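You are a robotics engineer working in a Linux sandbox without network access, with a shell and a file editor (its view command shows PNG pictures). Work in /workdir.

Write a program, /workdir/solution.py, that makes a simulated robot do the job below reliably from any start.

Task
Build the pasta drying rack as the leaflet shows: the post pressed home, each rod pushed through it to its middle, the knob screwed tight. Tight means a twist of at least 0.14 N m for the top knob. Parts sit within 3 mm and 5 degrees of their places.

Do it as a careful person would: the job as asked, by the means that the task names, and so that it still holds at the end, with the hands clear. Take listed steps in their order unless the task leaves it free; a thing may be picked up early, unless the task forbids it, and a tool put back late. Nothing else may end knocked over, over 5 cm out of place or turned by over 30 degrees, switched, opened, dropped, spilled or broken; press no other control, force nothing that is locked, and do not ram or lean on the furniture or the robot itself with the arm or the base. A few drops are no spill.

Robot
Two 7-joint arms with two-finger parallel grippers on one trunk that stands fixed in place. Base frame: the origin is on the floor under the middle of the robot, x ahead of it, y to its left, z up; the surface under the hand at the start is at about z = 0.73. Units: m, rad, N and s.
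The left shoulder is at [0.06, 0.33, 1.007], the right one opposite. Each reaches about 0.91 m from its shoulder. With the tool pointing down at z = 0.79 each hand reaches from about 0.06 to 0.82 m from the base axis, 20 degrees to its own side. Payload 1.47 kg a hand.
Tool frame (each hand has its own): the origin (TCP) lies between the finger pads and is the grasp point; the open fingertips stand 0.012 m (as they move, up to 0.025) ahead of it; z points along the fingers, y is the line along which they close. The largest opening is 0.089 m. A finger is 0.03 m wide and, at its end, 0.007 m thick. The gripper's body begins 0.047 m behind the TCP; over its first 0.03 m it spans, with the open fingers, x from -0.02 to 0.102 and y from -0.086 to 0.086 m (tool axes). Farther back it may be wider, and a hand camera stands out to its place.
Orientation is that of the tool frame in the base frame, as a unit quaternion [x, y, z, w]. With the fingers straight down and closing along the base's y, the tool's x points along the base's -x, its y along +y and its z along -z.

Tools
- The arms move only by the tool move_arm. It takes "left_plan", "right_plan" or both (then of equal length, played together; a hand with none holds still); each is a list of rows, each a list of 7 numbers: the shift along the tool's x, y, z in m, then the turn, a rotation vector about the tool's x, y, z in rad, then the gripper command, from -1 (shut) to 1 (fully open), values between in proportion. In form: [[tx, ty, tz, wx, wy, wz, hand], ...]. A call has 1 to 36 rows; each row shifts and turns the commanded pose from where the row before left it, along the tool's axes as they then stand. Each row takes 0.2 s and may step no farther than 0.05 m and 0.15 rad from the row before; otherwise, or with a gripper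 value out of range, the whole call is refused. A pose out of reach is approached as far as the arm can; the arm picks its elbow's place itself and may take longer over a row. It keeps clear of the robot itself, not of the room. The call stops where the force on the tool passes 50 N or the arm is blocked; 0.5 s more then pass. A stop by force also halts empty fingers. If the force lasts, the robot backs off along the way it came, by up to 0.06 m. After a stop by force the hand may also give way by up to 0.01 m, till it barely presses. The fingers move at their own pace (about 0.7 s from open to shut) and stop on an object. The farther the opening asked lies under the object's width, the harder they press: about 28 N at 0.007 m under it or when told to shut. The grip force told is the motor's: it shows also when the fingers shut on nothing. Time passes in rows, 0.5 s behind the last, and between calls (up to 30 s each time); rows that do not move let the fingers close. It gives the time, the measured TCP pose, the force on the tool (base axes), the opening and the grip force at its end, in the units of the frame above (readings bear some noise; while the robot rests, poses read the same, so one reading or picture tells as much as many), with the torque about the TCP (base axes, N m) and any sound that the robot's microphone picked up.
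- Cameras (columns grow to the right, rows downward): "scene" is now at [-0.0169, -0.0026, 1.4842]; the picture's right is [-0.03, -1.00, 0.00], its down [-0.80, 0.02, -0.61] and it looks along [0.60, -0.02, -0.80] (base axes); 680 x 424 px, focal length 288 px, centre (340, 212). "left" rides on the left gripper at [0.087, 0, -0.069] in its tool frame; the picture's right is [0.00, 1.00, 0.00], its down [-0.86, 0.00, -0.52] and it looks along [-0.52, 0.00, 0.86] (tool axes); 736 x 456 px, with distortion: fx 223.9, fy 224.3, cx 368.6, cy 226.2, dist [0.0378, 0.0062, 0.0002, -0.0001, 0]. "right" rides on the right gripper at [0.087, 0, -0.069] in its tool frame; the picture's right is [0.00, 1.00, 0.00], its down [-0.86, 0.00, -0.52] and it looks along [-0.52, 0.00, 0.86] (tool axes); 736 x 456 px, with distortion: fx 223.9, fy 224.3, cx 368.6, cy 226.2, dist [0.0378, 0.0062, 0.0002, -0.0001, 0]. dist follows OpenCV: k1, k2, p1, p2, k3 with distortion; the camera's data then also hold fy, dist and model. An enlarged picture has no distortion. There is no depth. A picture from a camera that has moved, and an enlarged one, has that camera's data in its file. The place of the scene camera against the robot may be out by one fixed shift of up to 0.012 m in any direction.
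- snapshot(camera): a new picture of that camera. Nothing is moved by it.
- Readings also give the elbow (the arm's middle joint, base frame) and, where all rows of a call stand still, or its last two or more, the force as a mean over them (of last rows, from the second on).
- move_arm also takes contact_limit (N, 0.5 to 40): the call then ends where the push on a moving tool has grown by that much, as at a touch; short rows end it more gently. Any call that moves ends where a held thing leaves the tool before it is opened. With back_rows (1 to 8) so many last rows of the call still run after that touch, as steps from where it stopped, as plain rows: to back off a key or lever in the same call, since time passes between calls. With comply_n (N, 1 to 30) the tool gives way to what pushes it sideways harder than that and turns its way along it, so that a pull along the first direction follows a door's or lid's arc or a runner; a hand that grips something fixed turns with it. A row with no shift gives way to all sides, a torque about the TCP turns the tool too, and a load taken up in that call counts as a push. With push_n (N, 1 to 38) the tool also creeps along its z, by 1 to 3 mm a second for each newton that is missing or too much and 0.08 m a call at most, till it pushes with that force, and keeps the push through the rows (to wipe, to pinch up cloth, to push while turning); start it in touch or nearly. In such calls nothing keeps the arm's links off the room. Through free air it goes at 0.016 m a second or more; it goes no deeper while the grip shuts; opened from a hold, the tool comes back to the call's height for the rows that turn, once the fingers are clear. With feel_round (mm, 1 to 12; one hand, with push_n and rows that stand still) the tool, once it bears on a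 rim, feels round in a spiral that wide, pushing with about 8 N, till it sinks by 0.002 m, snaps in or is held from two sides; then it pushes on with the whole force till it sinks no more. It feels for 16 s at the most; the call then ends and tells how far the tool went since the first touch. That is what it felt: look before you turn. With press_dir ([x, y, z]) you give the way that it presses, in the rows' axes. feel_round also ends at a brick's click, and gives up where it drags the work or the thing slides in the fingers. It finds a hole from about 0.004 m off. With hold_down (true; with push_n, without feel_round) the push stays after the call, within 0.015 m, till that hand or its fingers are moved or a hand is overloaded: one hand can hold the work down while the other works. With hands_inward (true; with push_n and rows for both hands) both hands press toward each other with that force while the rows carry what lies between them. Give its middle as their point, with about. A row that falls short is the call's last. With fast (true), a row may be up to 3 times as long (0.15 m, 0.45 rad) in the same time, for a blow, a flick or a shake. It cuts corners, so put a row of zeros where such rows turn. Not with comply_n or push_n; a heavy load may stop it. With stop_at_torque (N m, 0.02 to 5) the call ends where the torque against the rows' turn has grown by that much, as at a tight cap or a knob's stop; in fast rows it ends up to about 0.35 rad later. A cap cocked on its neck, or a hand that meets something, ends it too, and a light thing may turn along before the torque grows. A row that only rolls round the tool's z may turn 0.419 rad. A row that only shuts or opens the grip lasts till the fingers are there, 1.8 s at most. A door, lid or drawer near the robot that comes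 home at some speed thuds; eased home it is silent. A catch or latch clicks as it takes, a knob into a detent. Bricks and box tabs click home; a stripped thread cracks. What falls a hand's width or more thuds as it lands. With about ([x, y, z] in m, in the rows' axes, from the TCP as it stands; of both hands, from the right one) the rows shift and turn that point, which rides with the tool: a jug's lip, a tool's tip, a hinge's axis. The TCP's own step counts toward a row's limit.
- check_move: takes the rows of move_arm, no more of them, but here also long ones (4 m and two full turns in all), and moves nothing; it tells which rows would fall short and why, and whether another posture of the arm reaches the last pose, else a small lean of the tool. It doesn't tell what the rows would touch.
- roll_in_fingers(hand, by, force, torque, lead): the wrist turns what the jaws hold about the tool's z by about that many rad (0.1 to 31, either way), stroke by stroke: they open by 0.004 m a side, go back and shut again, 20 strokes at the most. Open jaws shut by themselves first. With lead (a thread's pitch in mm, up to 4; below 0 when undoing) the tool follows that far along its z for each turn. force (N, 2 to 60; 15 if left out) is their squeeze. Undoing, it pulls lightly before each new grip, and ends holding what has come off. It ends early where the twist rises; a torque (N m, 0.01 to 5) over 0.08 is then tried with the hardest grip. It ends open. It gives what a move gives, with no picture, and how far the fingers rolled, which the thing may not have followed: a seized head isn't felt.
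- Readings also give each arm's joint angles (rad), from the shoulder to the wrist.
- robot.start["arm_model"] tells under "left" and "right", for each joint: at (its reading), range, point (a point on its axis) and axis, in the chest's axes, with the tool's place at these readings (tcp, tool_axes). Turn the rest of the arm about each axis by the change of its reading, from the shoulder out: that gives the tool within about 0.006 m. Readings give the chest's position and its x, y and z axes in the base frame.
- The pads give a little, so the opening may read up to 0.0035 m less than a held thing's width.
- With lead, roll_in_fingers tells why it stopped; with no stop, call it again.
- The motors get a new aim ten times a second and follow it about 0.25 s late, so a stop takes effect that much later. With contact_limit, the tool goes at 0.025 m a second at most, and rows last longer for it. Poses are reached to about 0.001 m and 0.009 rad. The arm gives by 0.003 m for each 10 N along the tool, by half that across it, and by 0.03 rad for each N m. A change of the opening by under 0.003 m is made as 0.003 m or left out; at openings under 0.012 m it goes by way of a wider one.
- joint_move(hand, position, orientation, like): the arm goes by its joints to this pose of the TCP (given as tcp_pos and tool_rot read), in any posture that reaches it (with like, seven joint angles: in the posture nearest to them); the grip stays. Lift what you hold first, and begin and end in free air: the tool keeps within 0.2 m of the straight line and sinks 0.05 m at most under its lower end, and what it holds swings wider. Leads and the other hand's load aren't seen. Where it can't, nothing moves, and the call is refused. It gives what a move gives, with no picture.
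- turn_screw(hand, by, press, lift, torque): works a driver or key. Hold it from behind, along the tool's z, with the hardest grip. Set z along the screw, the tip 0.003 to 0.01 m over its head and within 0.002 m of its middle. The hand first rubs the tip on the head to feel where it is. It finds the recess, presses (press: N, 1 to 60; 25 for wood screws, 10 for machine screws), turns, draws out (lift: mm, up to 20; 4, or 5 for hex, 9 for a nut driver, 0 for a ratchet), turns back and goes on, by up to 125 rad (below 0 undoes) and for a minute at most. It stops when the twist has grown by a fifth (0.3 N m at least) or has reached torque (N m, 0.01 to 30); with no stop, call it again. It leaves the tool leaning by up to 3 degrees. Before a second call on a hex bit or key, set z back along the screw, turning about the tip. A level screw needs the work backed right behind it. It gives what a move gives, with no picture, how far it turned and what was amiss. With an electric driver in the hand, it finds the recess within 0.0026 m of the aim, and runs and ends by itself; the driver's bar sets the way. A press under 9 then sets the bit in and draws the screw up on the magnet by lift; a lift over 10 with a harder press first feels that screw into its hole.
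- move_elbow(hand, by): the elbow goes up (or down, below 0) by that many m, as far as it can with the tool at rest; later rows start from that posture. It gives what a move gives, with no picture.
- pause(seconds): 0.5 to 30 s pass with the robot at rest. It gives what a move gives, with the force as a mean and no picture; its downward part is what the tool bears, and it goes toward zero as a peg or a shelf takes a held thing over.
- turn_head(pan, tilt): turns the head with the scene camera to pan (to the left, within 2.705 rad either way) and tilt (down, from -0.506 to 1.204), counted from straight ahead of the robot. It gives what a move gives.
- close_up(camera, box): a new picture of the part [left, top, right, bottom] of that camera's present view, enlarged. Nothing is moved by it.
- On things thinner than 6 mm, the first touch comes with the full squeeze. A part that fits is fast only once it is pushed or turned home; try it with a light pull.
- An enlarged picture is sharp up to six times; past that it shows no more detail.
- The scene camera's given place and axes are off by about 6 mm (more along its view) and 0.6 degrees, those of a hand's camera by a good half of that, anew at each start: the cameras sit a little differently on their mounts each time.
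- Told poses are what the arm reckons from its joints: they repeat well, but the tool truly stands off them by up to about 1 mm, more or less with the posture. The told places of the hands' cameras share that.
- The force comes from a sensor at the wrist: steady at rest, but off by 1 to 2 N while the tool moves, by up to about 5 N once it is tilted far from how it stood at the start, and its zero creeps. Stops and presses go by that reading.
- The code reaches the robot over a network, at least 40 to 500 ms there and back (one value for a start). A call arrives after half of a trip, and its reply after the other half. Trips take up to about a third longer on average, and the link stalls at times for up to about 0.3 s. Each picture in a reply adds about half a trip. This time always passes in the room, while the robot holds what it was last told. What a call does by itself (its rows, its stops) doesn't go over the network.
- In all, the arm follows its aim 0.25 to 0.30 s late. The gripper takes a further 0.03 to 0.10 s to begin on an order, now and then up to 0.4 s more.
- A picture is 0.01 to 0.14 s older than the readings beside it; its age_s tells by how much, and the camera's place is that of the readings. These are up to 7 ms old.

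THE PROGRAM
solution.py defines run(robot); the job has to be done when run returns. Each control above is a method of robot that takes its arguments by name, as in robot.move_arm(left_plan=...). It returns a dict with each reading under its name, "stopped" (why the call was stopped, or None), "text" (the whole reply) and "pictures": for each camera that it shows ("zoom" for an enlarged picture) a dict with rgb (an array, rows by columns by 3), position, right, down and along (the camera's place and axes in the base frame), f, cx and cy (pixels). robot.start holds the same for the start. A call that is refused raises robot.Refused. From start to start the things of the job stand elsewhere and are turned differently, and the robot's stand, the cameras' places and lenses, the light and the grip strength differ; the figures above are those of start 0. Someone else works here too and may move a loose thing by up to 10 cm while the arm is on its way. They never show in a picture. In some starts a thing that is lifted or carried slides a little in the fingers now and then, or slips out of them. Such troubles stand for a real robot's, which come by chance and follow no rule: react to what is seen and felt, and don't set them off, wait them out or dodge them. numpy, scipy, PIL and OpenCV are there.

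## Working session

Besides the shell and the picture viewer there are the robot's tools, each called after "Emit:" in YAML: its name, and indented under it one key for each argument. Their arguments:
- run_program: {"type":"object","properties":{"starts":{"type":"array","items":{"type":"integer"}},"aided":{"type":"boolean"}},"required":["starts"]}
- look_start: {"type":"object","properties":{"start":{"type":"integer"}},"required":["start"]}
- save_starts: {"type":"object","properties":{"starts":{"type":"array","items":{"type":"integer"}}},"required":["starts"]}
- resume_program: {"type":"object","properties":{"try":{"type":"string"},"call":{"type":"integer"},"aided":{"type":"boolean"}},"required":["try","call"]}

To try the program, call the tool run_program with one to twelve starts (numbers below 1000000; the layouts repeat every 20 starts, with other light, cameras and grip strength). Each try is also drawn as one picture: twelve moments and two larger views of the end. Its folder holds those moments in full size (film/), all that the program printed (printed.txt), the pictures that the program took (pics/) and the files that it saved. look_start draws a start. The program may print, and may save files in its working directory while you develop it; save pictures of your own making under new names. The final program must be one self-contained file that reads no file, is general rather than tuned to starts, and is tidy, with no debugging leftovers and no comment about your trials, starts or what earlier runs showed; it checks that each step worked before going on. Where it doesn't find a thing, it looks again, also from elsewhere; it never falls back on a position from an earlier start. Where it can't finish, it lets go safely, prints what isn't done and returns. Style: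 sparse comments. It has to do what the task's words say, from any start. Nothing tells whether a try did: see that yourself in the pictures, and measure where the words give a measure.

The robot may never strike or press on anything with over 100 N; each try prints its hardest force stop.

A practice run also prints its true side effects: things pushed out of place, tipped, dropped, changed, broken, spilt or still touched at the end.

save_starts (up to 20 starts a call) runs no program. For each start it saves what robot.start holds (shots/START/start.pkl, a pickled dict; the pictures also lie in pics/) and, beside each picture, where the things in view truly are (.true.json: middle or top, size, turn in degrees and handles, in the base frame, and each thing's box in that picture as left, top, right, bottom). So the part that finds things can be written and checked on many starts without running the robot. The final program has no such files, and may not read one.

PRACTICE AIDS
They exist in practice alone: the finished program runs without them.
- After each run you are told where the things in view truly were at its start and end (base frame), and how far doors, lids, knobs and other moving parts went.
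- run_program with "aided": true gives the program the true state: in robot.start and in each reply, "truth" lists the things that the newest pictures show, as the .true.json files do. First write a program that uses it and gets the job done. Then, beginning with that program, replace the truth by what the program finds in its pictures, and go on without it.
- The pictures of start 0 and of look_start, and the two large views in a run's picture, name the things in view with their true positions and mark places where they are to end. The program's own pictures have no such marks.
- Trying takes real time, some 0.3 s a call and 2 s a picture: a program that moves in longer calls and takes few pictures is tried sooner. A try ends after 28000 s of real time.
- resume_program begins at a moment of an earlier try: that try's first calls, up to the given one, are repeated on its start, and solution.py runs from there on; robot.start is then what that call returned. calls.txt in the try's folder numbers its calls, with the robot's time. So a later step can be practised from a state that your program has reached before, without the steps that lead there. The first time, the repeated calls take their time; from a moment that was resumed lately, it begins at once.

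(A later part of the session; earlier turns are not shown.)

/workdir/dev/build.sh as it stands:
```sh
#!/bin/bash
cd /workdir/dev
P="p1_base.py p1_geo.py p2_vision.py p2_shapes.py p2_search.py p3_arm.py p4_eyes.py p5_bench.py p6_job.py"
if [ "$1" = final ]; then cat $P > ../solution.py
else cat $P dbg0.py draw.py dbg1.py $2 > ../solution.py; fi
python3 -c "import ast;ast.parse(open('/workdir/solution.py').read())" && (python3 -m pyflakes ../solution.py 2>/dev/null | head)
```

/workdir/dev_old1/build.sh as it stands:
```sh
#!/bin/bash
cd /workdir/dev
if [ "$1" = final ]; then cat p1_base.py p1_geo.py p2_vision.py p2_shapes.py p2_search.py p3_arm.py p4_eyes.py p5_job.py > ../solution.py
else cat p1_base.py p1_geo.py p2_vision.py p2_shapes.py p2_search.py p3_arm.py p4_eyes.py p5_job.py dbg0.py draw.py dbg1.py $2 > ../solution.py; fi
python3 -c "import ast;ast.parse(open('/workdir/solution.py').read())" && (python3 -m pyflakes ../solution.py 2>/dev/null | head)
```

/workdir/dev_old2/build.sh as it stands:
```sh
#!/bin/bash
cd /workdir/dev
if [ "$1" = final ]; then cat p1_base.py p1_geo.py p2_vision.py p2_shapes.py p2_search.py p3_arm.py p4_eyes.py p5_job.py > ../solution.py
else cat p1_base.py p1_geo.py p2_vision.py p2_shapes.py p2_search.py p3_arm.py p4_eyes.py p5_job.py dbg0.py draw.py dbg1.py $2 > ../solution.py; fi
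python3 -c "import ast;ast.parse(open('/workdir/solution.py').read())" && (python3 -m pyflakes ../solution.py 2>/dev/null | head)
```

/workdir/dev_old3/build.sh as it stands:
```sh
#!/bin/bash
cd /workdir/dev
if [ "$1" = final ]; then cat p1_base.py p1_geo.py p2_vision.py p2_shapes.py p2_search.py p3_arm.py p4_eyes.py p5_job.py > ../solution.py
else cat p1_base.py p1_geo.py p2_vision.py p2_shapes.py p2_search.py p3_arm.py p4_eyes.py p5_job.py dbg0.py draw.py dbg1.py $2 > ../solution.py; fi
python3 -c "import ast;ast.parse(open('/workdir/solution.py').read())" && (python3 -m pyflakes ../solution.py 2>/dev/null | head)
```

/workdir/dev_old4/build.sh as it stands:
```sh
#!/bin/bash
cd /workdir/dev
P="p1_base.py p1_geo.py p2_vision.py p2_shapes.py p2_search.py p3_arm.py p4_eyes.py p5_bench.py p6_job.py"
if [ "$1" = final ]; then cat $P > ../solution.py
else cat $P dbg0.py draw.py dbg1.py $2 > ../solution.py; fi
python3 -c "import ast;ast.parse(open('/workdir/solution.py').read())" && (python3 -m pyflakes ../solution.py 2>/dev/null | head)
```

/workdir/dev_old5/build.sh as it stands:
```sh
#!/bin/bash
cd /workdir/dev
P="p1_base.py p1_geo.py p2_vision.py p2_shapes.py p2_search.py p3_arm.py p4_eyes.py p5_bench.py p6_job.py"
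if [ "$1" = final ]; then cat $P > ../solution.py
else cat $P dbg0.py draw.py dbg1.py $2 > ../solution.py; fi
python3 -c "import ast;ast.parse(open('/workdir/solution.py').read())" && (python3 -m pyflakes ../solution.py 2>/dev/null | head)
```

```bash
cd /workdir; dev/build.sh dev
```

```text
(no output)
```

Emit:
run_program:
  starts: [100,101,102,103,104,105,106,107,108,109,110,111]

```text
start 100: the program ran to its end; ended at 1291 s after 731 calls; force stops 0; side effects: none; picture: runs/027_start100/film.png
truly, at the start (base frame, m): lower rack foot middle [0.62, -0.104, 0.745], turned -96.0 degrees; notched cross foot middle [0.637, -0.468, 0.751], turned 111.0 degrees; drying rod middle [0.59, 0.364, 0.754], turned 0.0 degrees; drying rod middle [0.59, 0.334, 0.754], turned 0.0 degrees; drying rod middle [0.59, 0.304, 0.754], turned 0.0 degrees; drying rod middle [0.59, 0.274, 0.754], turned 0.0 degrees; drying rod middle [0.59, 0.244, 0.754], turned 0.0 degrees; drying rod middle [0.59, 0.214, 0.754], turned 0.0 degrees; drying rod middle [0.59, 0.186, 0.754], turned 0.0 degrees; drying rod middle [0.59, 0.154, 0.754], turned 0.0 degrees; drying rod middle [0.59, 0.124, 0.754], turned 0.0 degrees; drilled post middle [0.608, -0.307, 0.762], turned -90.0 degrees; top knob middle [0.426, -0.388, 0.75], turned 50.0 degrees; post board middle [0.605, -0.345, 0.744], turned -90.0 degrees; rod board middle [0.59, 0.245, 0.741], turned -90.0 degrees; pasta rack leaflet middle [0.953, -0.061, 0.863], turned -90.0 degrees
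truly, at the end (base frame, m): lower rack foot middle [0.529, -0.055, 0.745], turned 15.0 degrees; notched cross foot middle [0.529, -0.055, 0.745], turned 15.0 degrees; drying rod middle [0.529, -0.055, 1.038], turned 95.0 degrees; drying rod middle [0.529, -0.055, 1.018], turned 75.0 degrees; drying rod middle [0.529, -0.055, 0.999], turned 55.0 degrees; drying rod middle [0.529, -0.055, 0.979], turned 35.0 degrees; drying rod middle [0.529, -0.055, 0.96], turned 16.0 degrees; drying rod middle [0.529, -0.055, 0.94], turned -5.0 degrees; drying rod middle [0.53, -0.055, 0.921], turned -25.0 degrees; drying rod middle [0.529, -0.055, 0.901], turned -44.0 degrees; drying rod middle [0.53, -0.056, 0.882], turned -65.0 degrees; drilled post middle [0.529, -0.055, 0.903], turned -165.0 degrees; top knob middle [0.529, -0.055, 1.076], turned 9.0 degrees; post board middle [0.605, -0.345, 0.744], turned -90.0 degrees; rod board middle [0.59, 0.245, 0.741], turned -90.0 degrees
the rack is built

start 101: the program ran to its end; ended at 1428 s after 696 calls; force stops 0; side effects: none; picture: runs/027_start101/film.png
truly, at the start (base frame, m): lower rack foot middle [0.477, 0.029, 0.745], turned -97.0 degrees; notched cross foot middle [0.507, -0.374, 0.751], turned -54.0 degrees; drying rod middle [0.44, 0.464, 0.754], turned 0.0 degrees; drying rod middle [0.44, 0.434, 0.754], turned 0.0 degrees; drying rod middle [0.44, 0.404, 0.754], turned 0.0 degrees; drying rod middle [0.44, 0.374, 0.754], turned 0.0 degrees; drying rod middle [0.44, 0.344, 0.754], turned 0.0 degrees; drying rod middle [0.44, 0.314, 0.754], turned 0.0 degrees; drying rod middle [0.44, 0.286, 0.754], turned 0.0 degrees; drying rod middle [0.44, 0.254, 0.754], turned 0.0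 degrees; drying rod middle [0.44, 0.224, 0.754], turned 0.0 degrees; drilled post middle [0.458, -0.207, 0.762], turned -90.0 degrees; top knob middle [0.289, -0.147, 0.753], turned -88.0 degrees; pasta rack leaflet middle [0.77, 0.035, 0.863], turned -90.0 degrees; rod board middle [0.44, 0.345, 0.741], turned -90.0 degrees; post board middle [0.455, -0.245, 0.744], turned -90.0 degrees
truly, at the end (base frame, m): lower rack foot middle [0.45, 0.024, 0.745], turned 21.0 degrees; notched cross foot middle [0.45, 0.024, 0.745], turned -160.0 degrees; drying rod middle [0.45, 0.024, 1.038], turned 102.0 degrees; drying rod middle [0.45, 0.025, 1.018], turned 80.0 degrees; drying rod middle [0.451, 0.025, 0.999], turned 60.0 degrees; drying rod middle [0.45, 0.024, 0.979], turned 40.0 degrees; drying rod middle [0.451, 0.025, 0.96], turned 20.0 degrees; drying rod middle [0.449, 0.024, 0.94], turned 0.0 degrees; drying rod middle [0.449, 0.025, 0.921], turned -20.0 degrees; drying rod middle [0.449, 0.025, 0.901], turned -40.0 degrees; drying rod middle [0.45, 0.025, 0.882], turned -60.0 degrees; drilled post middle [0.45, 0.024, 0.903], turned -159.0 degrees; top knob middle [0.45, 0.024, 1.076], turned -156.0 degrees; rod board middle [0.44, 0.344, 0.741], turned -90.0 degrees; post board middle [0.455, -0.245, 0.744], turned -90.0 degrees
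the rack is built

start 102: the program ran to its end; ended at 2459 s after 1747 calls; force stops 0; side effects: none; picture: runs/027_start102/film.png
truly, at the start (base frame, m): lower rack foot middle [0.663, -0.123, 0.745], turned -86.0 degrees; notched cross foot middle [0.614, -0.532, 0.751], turned -7.0 degrees; drying rod middle [0.64, 0.314, 0.754], turned 0.0 degrees; drying rod middle [0.64, 0.284, 0.754], turned 0.0 degrees; drying rod middle [0.64, 0.254, 0.754], turned 0.0 degrees; drying rod middle [0.64, 0.224, 0.754], turned 0.0 degrees; drying rod middle [0.64, 0.194, 0.754], turned 0.0 degrees; drying rod middle [0.64, 0.164, 0.754], turned 0.0 degrees; drying rod middle [0.64, 0.136, 0.754], turned 0.0 degrees; drying rod middle [0.64, 0.104, 0.754], turned 0.0 degrees; drying rod middle [0.64, 0.074, 0.754], turned 0.0 degrees; drilled post middle [0.658, -0.357, 0.762], turned -90.0 degrees; top knob middle [0.489, -0.472, 0.753], turned 137.0 degrees; post board middle [0.655, -0.395, 0.744], turned -90.0 degrees
truly, at the end (base frame, m): lower rack foot middle [0.58, -0.104, 0.745], turned -165.0 degrees; notched cross foot middle [0.58, -0.104, 0.745], turned 15.0 degrees; drying rod middle [0.58, -0.104, 1.018], turned 75.0 degrees; drying rod middle [0.58, -0.105, 0.999], turned 56.0 degrees; drying rod middle [0.58, -0.104, 0.979], turned 35.0 degrees; drying rod middle [0.58, -0.104, 0.96], turned 15.0 degrees; drying rod middle [0.58, -0.104, 0.882], turned -65.0 degrees; drying rod middle [0.58, -0.104, 0.901], turned -45.0 degrees; drying rod middle [0.579, -0.104, 0.921], turned -24.0 degrees; drying rod middle [0.58, -0.104, 0.94], turned -5.0 degrees; drying rod middle [0.64, 0.073, 0.754], turned 0.0 degrees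; drilled post middle [0.58, -0.104, 0.903], turned -165.0 degrees; top knob middle [0.489, -0.472, 0.753], turned 137.0 degrees; post board middle [0.655, -0.395, 0.744], turned -90.0 degrees
lay the lower foot: the lower foot moved while it was looked at
rod 4: the left hand fell short by 0.077 m (stopped in row 10 (left hand): the held thing left the tool; the commanded pose is now the measured one)
rod 9: no rod could be picked up
rod 9: no rod could be picked up
rod 9: no rod could be picked up
rod 9: no rod could be picked up
rod 9: no rod could be picked up
rod 9: no rod could be picked up
rod 9: no rod could be picked up
not done: rod 9, check the rods, check the post, screw the knob tight, look the rack over

start 103: the program ran to its end; ended at 1189 s after 668 calls; force stops 0; side effects: none; picture: runs/027_start103/film.png
truly, at the start (base frame, m): lower rack foot middle [0.51, -0.071, 0.745], turned -92.0 degrees; notched cross foot middle [0.487, -0.474, 0.751], turned -166.0 degrees; drying rod middle [0.49, 0.364, 0.754], turned 0.0 degrees; drying rod middle [0.49, 0.334, 0.754], turned 0.0 degrees; drying rod middle [0.49, 0.304, 0.754], turned 0.0 degrees; drying rod middle [0.49, 0.274, 0.754], turned 0.0 degrees; drying rod middle [0.49, 0.244, 0.754], turned 0.0 degrees; drying rod middle [0.49, 0.214, 0.754], turned 0.0 degrees; drying rod middle [0.49, 0.186, 0.754], turned 0.0 degrees; drying rod middle [0.49, 0.154, 0.754], turned 0.0 degrees; drying rod middle [0.49, 0.124, 0.754], turned 0.0 degrees; drilled post middle [0.508, -0.307, 0.762], turned -90.0 degrees; top knob middle [0.402, -0.424, 0.753], turned -79.0 degrees; rod board middle [0.49, 0.245, 0.741], turned -90.0 degrees; post board middle [0.505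, -0.345, 0.744], turned -90.0 degrees; pasta rack leaflet middle [0.82, -0.065, 0.863], turned -90.0 degrees
truly, at the end (base frame, m): lower rack foot middle [0.5, -0.048, 0.745], turned -169.0 degrees; notched cross foot middle [0.5, -0.048, 0.745], turned -168.0 degrees; drying rod middle [0.5, -0.049, 1.038], turned 94.0 degrees; drying rod middle [0.5, -0.049, 1.018], turned 73.0 degrees; drying rod middle [0.5, -0.049, 0.999], turned 53.0 degrees; drying rod middle [0.5, -0.049, 0.979], turned 31.0 degrees; drying rod middle [0.5, -0.049, 0.96], turned 12.0 degrees; drying rod middle [0.499, -0.048, 0.94], turned -8.0 degrees; drying rod middle [0.5, -0.048, 0.921], turned -28.0 degrees; drying rod middle [0.501, -0.049, 0.901], turned -48.0 degrees; drying rod middle [0.5, -0.049, 0.882], turned -68.0 degrees; drilled post middle [0.5, -0.048, 0.903], turned -168.0 degrees; top knob middle [0.5, -0.048, 1.076], turned -102.0 degrees; post board middle [0.505, -0.346, 0.744], turned -90.0 degrees; rod board middle [0.49, 0.244, 0.741], turned -90.0 degrees
the rack is built

start 104: the program ran to its end; ended at 513 s after 454 calls; force stops 0; side effects: none; picture: runs/027_start104/film.png
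truly, at the start (base frame, m): lower rack foot middle [0.623, -0.139, 0.745], turned -95.0 degrees; notched cross foot middle [0.702, -0.554, 0.752], turned 82.0 degrees; drying rod middle [0.59, 0.264, 0.754], turned 0.0 degrees; drying rod middle [0.59, 0.234, 0.754], turned 0.0 degrees; drying rod middle [0.59, 0.204, 0.754], turned 0.0 degrees; drying rod middle [0.59, 0.174, 0.754], turned 0.0 degrees; drying rod middle [0.59, 0.144, 0.754], turned 0.0 degrees; drying rod middle [0.59, 0.114, 0.754], turned 0.0 degrees; drying rod middle [0.59, 0.086, 0.754], turned 0.0 degrees; drying rod middle [0.59, 0.054, 0.754], turned 0.0 degrees; drying rod middle [0.59, 0.024, 0.754], turned 0.0 degrees; drilled post middle [0.608, -0.407, 0.762], turned -90.0 degrees; top knob middle [0.433, -0.576, 0.745], turned -77.0 degrees; rod board middle [0.59, 0.145, 0.741], turned -90.0 degrees; post board middle [0.605, -0.445, 0.744], turned -90.0 degrees
truly, at the end (base frame, m): lower rack foot middle [0.55, -0.158, 0.745], turned 175.0 degrees; notched cross foot middle [0.676, -0.458, 0.753], turned 89.0 degrees; drying rod middle [0.59, 0.264, 0.754], turned 0.0 degrees; drying rod middle [0.59, 0.234, 0.754], turned 0.0 degrees; drying rod middle [0.59, 0.204, 0.754], turned 0.0 degrees; drying rod middle [0.59, 0.174, 0.754], turned 0.0 degrees; drying rod middle [0.59, 0.144, 0.754], turned 0.0 degrees; drying rod middle [0.59, 0.114, 0.754], turned 0.0 degrees; drying rod middle [0.59, 0.086, 0.754], turned 0.0 degrees; drying rod middle [0.59, 0.054, 0.754], turned 0.0 degrees; drying rod middle [0.59, 0.024, 0.754], turned 0.0 degrees; drilled post middle [0.608, -0.406, 0.762], turned -90.0 degrees; top knob middle [0.433, -0.576, 0.745], turned -77.0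 degrees; post board middle [0.605, -0.445, 0.744], turned -90.0 degrees
fit the cross foot: the right hand fell short by 0.248 m (stopped in row 10 (right hand): the held thing left the tool; the commanded pose is now the measured one)
fit the cross foot: no cross foot could be picked up
fit the cross foot: no cross foot could be picked up
fit the cross foot: no cross foot could be picked up
fit the cross foot: no cross foot could be picked up
fit the cross foot: no cross foot could be picked up
fit the cross foot: no cross foot could be picked up
not done: fit the cross foot, stand the post in the feet, press the post home, rod 1, rod 2, rod 3, rod 4, rod 5, rod 6, rod 7, rod 8, rod 9, check the rods, check the post, screw the knob tight, look the rack over

start 105: the program ran to its end; ended at 1290 s after 689 calls; force stops 0; side effects: none; picture: runs/027_start105/film.png
truly, at the start (base frame, m): lower rack foot middle [0.624, -0.129, 0.745], turned -85.0 degrees; notched cross foot middle [0.654, -0.535, 0.75], turned 76.0 degrees; drying rod middle [0.59, 0.314, 0.754], turned 0.0 degrees; drying rod middle [0.59, 0.284, 0.754], turned 0.0 degrees; drying rod middle [0.59, 0.254, 0.754], turned 0.0 degrees; drying rod middle [0.59, 0.224, 0.754], turned 0.0 degrees; drying rod middle [0.59, 0.194, 0.754], turned 0.0 degrees; drying rod middle [0.59, 0.164, 0.754], turned 0.0 degrees; drying rod middle [0.59, 0.136, 0.754], turned 0.0 degrees; drying rod middle [0.59, 0.104, 0.754], turned 0.0 degrees; drying rod middle [0.59, 0.074, 0.754], turned 0.0 degrees; drilled post middle [0.592, -0.363, 0.762], turned -89.0 degrees; top knob middle [0.529, -0.421, 0.753], turned -45.0 degrees; rod board middle [0.59, 0.195, 0.741], turned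 -90.0 degrees; post board middle [0.59, -0.401, 0.744], turned -89.0 degrees
truly, at the end (base frame, m): lower rack foot middle [0.548, -0.118, 0.745], turned -167.0 degrees; notched cross foot middle [0.548, -0.118, 0.745], turned 14.0 degrees; drying rod middle [0.548, -0.118, 1.038], turned 96.0 degrees; drying rod middle [0.548, -0.118, 1.018], turned 75.0 degrees; drying rod middle [0.548, -0.118, 0.999], turned 55.0 degrees; drying rod middle [0.548, -0.119, 0.979], turned 35.0 degrees; drying rod middle [0.547, -0.119, 0.96], turned 15.0 degrees; drying rod middle [0.547, -0.118, 0.94], turned -5.0 degrees; drying rod middle [0.548, -0.118, 0.921], turned -25.0 degrees; drying rod middle [0.548, -0.118, 0.901], turned -45.0 degrees; drying rod middle [0.548, -0.118, 0.882], turned -65.0 degrees; drilled post middle [0.548, -0.118, 0.903], turned -166.0 degrees; top knob middle [0.548, -0.118, 1.076], turned -72.0 degrees; post board middle [0.59, -0.401, 0.744], turned -89.0 degrees
the rack is built

start 106: the program ran to its end; ended at 1356 s after 695 calls; force stops 0; side effects: none; picture: runs/027_start106/film.png
truly, at the start (base frame, m): lower rack foot middle [0.569, 0.055, 0.745], turned -95.0 degrees; notched cross foot middle [0.468, -0.363, 0.75], turned -90.0 degrees; drying rod middle [0.54, 0.464, 0.754], turned 0.0 degrees; drying rod middle [0.54, 0.434, 0.754], turned 0.0 degrees; drying rod middle [0.54, 0.404, 0.754], turned 0.0 degrees; drying rod middle [0.54, 0.374, 0.754], turned 0.0 degrees; drying rod middle [0.54, 0.344, 0.754], turned 0.0 degrees; drying rod middle [0.54, 0.314, 0.754], turned 0.0 degrees; drying rod middle [0.54, 0.286, 0.754], turned 0.0 degrees; drying rod middle [0.54, 0.254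, 0.754], turned 0.0 degrees; drying rod middle [0.54, 0.224, 0.754], turned 0.0 degrees; drilled post middle [0.558, -0.207, 0.762], turned -90.0 degrees; top knob middle [0.581, -0.265, 0.753], turned -2.0 degrees; rod board middle [0.54, 0.345, 0.741], turned -90.0 degrees; post board middle [0.555, -0.245, 0.744], turned -90.0 degrees; pasta rack leaflet middle [0.87, 0.035, 0.863], turned -90.0 degrees
truly, at the end (base frame, m): lower rack foot middle [0.528, 0.017, 0.745], turned 13.0 degrees; notched cross foot middle [0.528, 0.017, 0.745], turned -167.0 degrees; drying rod middle [0.528, 0.016, 1.038], turned 95.0 degrees; drying rod middle [0.527, 0.016, 1.018], turned 73.0 degrees; drying rod middle [0.527, 0.017, 0.999], turned 54.0 degrees; drying rod middle [0.528, 0.018, 0.979], turned 33.0 degrees; drying rod middle [0.527, 0.018, 0.96], turned 14.0 degrees; drying rod middle [0.528, 0.018, 0.94], turned -6.0 degrees; drying rod middle [0.527, 0.018, 0.921], turned -27.0 degrees; drying rod middle [0.528, 0.017, 0.901], turned -47.0 degrees; drying rod middle [0.528, 0.017, 0.882], turned -67.0 degrees; drilled post middle [0.528, 0.017, 0.903], turned -167.0 degrees; top knob middle [0.528, 0.017, 1.076], turned -44.0 degrees; rod board middle [0.54, 0.344, 0.741], turned -90.0 degrees; post board middle [0.554, -0.245, 0.744], turned -90.0 degrees
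the rack is built

start 107: the program ran to its end; ended at 1229 s after 714 calls; force stops 0; side effects: none; picture: runs/027_start107/film.png
truly, at the start (base frame, m): lower rack foot middle [0.52, -0.096, 0.745], turned -89.0 degrees; notched cross foot middle [0.516, -0.421, 0.753], turned -90.0 degrees; drying rod middle [0.49, 0.364, 0.754], turned 0.0 degrees; drying rod middle [0.49, 0.334, 0.754], turned 0.0 degrees; drying rod middle [0.49, 0.304, 0.754], turned 0.0 degrees; drying rod middle [0.49, 0.274, 0.754], turned 0.0 degrees; drying rod middle [0.49, 0.244, 0.754], turned 0.0 degrees; drying rod middle [0.49, 0.214, 0.754], turned 0.0 degrees; drying rod middle [0.49, 0.186, 0.754], turned 0.0 degrees; drying rod middle [0.49, 0.154, 0.754], turned 0.0 degrees; drying rod middle [0.49, 0.124, 0.754], turned 0.0 degrees; drilled post middle [0.479, -0.328, 0.762], turned -90.0 degrees; top knob middle [0.349, -0.452, 0.753], turned -105.0 degrees; rod board middle [0.49, 0.245, 0.741], turned -90.0 degrees; post board middle [0.476, -0.366, 0.744], turned -90.0 degrees
truly, at the end (base frame, m): lower rack foot middle [0.46, -0.081, 0.745], turned -171.0 degrees; notched cross foot middle [0.46, -0.081, 0.745], turned -170.0 degrees; drying rod middle [0.46, -0.081, 1.038], turned 91.0 degrees; drying rod middle [0.46, -0.082, 1.018], turned 71.0 degrees; drying rod middle [0.46, -0.082, 0.999], turned 51.0 degrees; drying rod middle [0.461, -0.081, 0.979], turned 31.0 degrees; drying rod middle [0.46, -0.081, 0.96], turned 11.0 degrees; drying rod middle [0.46, -0.081, 0.94], turned -9.0 degrees; drying rod middle [0.46, -0.081, 0.921], turned -29.0 degrees; drying rod middle [0.461, -0.082, 0.901], turned -49.0 degrees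; drying rod middle [0.46, -0.08, 0.882], turned -69.0 degrees; drilled post middle [0.46, -0.081, 0.903], turned -170.0 degrees; top knob middle [0.46, -0.081, 1.076], turned -116.0 degrees; post board middle [0.476, -0.366, 0.744], turned -90.0 degrees; rod board middle [0.49, 0.244, 0.741], turned -90.0 degrees
the rack is built

start 108: the program ran to its end; ended at 1376 s after 716 calls; force stops 0; side effects: none; picture: runs/027_start108/film.png
truly, at the start (base frame, m): lower rack foot middle [0.637, -0.111, 0.745], turned -90.0 degrees; notched cross foot middle [0.489, -0.484, 0.751], turned 3.0 degrees; drying rod middle [0.59, 0.364, 0.754], turned 0.0 degrees; drying rod middle [0.59, 0.334, 0.754], turned 0.0 degrees; drying rod middle [0.59, 0.304, 0.754], turned 0.0 degrees; drying rod middle [0.59, 0.274, 0.754], turned 0.0 degrees; drying rod middle [0.59, 0.244, 0.754], turned 0.0 degrees; drying rod middle [0.59, 0.214, 0.754], turned 0.0 degrees; drying rod middle [0.59, 0.186, 0.754], turned 0.0 degrees; drying rod middle [0.59, 0.154, 0.754], turned 0.0 degrees; drying rod middle [0.59, 0.124, 0.754], turned 0.0 degrees; drilled post middle [0.597, -0.318, 0.762], turned -92.0 degrees; top knob middle [0.45, -0.255, 0.753], turned -104.0 degrees; post board middle [0.592, -0.356, 0.744], turned -92.0 degrees; rod board middle [0.59, 0.245, 0.741], turned -90.0 degrees
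truly, at the end (base frame, m): lower rack foot middle [0.561, -0.038, 0.745], turned -165.0 degrees; notched cross foot middle [0.561, -0.038, 0.745], turned 15.0 degrees; drying rod middle [0.561, -0.037, 1.038], turned 97.0 degrees; drying rod middle [0.561, -0.037, 1.018], turned 75.0 degrees; drying rod middle [0.561, -0.038, 0.999], turned 55.0 degrees; drying rod middle [0.561, -0.038, 0.979], turned 35.0 degrees; drying rod middle [0.561, -0.038, 0.96], turned 15.0 degrees; drying rod middle [0.561, -0.038, 0.94], turned -5.0 degrees; drying rod middle [0.56, -0.037, 0.921], turned -24.0 degrees; drying rod middle [0.561, -0.038, 0.901], turned -44.0 degrees; drying rod middle [0.561, -0.037, 0.882], turned -65.0 degrees; drilled post middle [0.561, -0.038, 0.903], turned -165.0 degrees; top knob middle [0.561, -0.038, 1.076], turned -152.0 degrees; post board middle [0.592, -0.357, 0.744], turned -92.0 degrees; rod board middle [0.59, 0.245, 0.741], turned -90.0 degrees
the rack is built

start 109: the program ran to its end; ended at 1309 s after 671 calls; force stops 0; side effects: none; picture: runs/027_start109/film.png
truly, at the start (base frame, m): lower rack foot middle [0.52, -0.095, 0.745], turned -100.0 degrees; notched cross foot middle [0.548, -0.52, 0.75], turned -79.0 degrees; drying rod middle [0.49, 0.314, 0.754], turned 0.0 degrees; drying rod middle [0.49, 0.284, 0.754], turned 0.0 degrees; drying rod middle [0.49, 0.254, 0.754], turned 0.0 degrees; drying rod middle [0.49, 0.224, 0.754], turned 0.0 degrees; drying rod middle [0.49, 0.194, 0.754], turned 0.0 degrees; drying rod middle [0.49, 0.164, 0.754], turned 0.0 degrees; drying rod middle [0.49, 0.136, 0.754], turned 0.0 degrees; drying rod middle [0.49, 0.104, 0.754], turned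 0.0 degrees; drying rod middle [0.49, 0.074, 0.754], turned 0.0 degrees; drilled post middle [0.508, -0.357, 0.762], turned -90.0 degrees; top knob middle [0.342, -0.514, 0.745], turned -16.0 degrees; post board middle [0.505, -0.395, 0.744], turned -90.0 degrees; rod board middle [0.49, 0.195, 0.741], turned -90.0 degrees; pasta rack leaflet middle [0.82, -0.115, 0.863], turned -90.0 degrees
truly, at the end (base frame, m): lower rack foot middle [0.427, -0.111, 0.745], turned 16.0 degrees; notched cross foot middle [0.427, -0.111, 0.745], turned -165.0 degrees; drying rod middle [0.427, -0.111, 1.038], turned 96.0 degrees; drying rod middle [0.427, -0.111, 1.018], turned 76.0 degrees; drying rod middle [0.426, -0.112, 0.999], turned 56.0 degrees; drying rod middle [0.426, -0.112, 0.979], turned 36.0 degrees; drying rod middle [0.426, -0.111, 0.96], turned 16.0 degrees; drying rod middle [0.427, -0.111, 0.94], turned -4.0 degrees; drying rod middle [0.426, -0.111, 0.921], turned -24.0 degrees; drying rod middle [0.427, -0.112, 0.901], turned -44.0 degrees; drying rod middle [0.426, -0.111, 0.882], turned -64.0 degrees; drilled post middle [0.427, -0.111, 0.903], turned -163.0 degrees; top knob middle [0.427, -0.111, 1.076], turned -14.0 degrees; post board middle [0.505, -0.395, 0.744], turned -90.0 degrees; rod board middle [0.49, 0.195, 0.741], turned -90.0 degrees
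the rack is built

start 110: the program ran to its end; ended at 1210 s after 704 calls; force stops 0; side effects: none; picture: runs/027_start110/film.png
truly, at the start (base frame, m): lower rack foot middle [0.622, -0.063, 0.745], turned -86.0 degrees; notched cross foot middle [0.645, -0.4, 0.753], turned -90.0 degrees; drying rod middle [0.59, 0.364, 0.754], turned 0.0 degrees; drying rod middle [0.59, 0.334, 0.754], turned 0.0 degrees; drying rod middle [0.59, 0.304, 0.754], turned 0.0 degrees; drying rod middle [0.59, 0.274, 0.754], turned 0.0 degrees; drying rod middle [0.59, 0.244, 0.754], turned 0.0 degrees; drying rod middle [0.59, 0.214, 0.754], turned 0.0 degrees; drying rod middle [0.59, 0.186, 0.754], turned 0.0 degrees; drying rod middle [0.59, 0.154, 0.754], turned 0.0 degrees; drying rod middle [0.59, 0.124, 0.754], turned 0.0 degrees; drilled post middle [0.608, -0.307, 0.762], turned -90.0 degrees; top knob middle [0.66, -0.479, 0.745], turned -152.0 degrees; post board middle [0.605, -0.345, 0.744], turned -90.0 degrees; rod board middle [0.59, 0.245, 0.741], turned -90.0 degrees; pasta rack leaflet middle [0.92, -0.065, 0.863], turned -90.0 degrees
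truly, at the end (base frame, m): lower rack foot middle [0.546, -0.068, 0.745], turned -161.0 degrees; notched cross foot middle [0.546, -0.068, 0.745], turned -160.0 degrees; drying rod middle [0.546, -0.068, 1.038], turned 98.0 degrees; drying rod middle [0.546, -0.068, 1.018], turned 81.0 degrees; drying rod middle [0.546, -0.068, 0.999], turned 61.0 degrees; drying rod middle [0.546, -0.068, 0.979], turned 41.0 degrees; drying rod middle [0.546, -0.068, 0.96], turned 21.0 degrees; drying rod middle [0.546, -0.068, 0.94], turned 1.0 degrees; drying rod middle [0.545, -0.068, 0.921], turned -19.0 degrees; drying rod middle [0.546, -0.068, 0.901], turned -39.0 degrees; drying rod middle [0.546, -0.068, 0.882], turned -59.0 degrees; drilled post middle [0.546, -0.068, 0.903], turned -161.0 degrees; top knob middle [0.546, -0.068, 1.076], turned -173.0 degrees; post board middle [0.605, -0.346, 0.744], turned -90.0 degrees; rod board middle [0.59, 0.245, 0.741], turned -90.0 degrees
the rack is built

start 111: the program ran to its end; ended at 1240 s after 698 calls; force stops 0; side effects: none; picture: runs/027_start111/film.png
truly, at the start (base frame, m): lower rack foot middle [0.567, -0.08, 0.745], turned -87.0 degrees; notched cross foot middle [0.54, -0.473, 0.751], turned 158.0 degrees; drying rod middle [0.54, 0.364, 0.754], turned 0.0 degrees; drying rod middle [0.54, 0.334, 0.754], turned 0.0 degrees; drying rod middle [0.54, 0.304, 0.754], turned 0.0 degrees; drying rod middle [0.54, 0.274, 0.754], turned 0.0 degrees; drying rod middle [0.54, 0.244, 0.754], turned 0.0 degrees; drying rod middle [0.54, 0.214, 0.754], turned 0.0 degrees; drying rod middle [0.54, 0.186, 0.754], turned 0.0 degrees; drying rod middle [0.54, 0.154, 0.754], turned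 0.0 degrees; drying rod middle [0.54, 0.124, 0.754], turned 0.0 degrees; drilled post middle [0.558, -0.307, 0.762], turned -90.0 degrees; top knob middle [0.375, -0.398, 0.75], turned -111.0 degrees; rod board middle [0.54, 0.245, 0.741], turned -90.0 degrees; post board middle [0.555, -0.345, 0.744], turned -90.0 degrees
truly, at the end (base frame, m): lower rack foot middle [0.497, -0.047, 0.745], turned -164.0 degrees; notched cross foot middle [0.497, -0.047, 0.745], turned 16.0 degrees; drying rod middle [0.497, -0.046, 1.038], turned 98.0 degrees; drying rod middle [0.497, -0.047, 1.018], turned 77.0 degrees; drying rod middle [0.497, -0.047, 0.999], turned 57.0 degrees; drying rod middle [0.497, -0.046, 0.979], turned 37.0 degrees; drying rod middle [0.496, -0.047, 0.96], turned 17.0 degrees; drying rod middle [0.496, -0.047, 0.94], turned -3.0 degrees; drying rod middle [0.496, -0.046, 0.921], turned -23.0 degrees; drying rod middle [0.496, -0.046, 0.901], turned -43.0 degrees; drying rod middle [0.497, -0.046, 0.882], turned -63.0 degrees; drilled post middle [0.497, -0.047, 0.903], turned -164.0 degrees; top knob middle [0.497, -0.047, 1.076], turned -144.0 degrees; post board middle [0.555, -0.345, 0.744], turned -90.0 degrees; rod board middle [0.54, 0.244, 0.741], turned -90.0 degrees
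the rack is built
```

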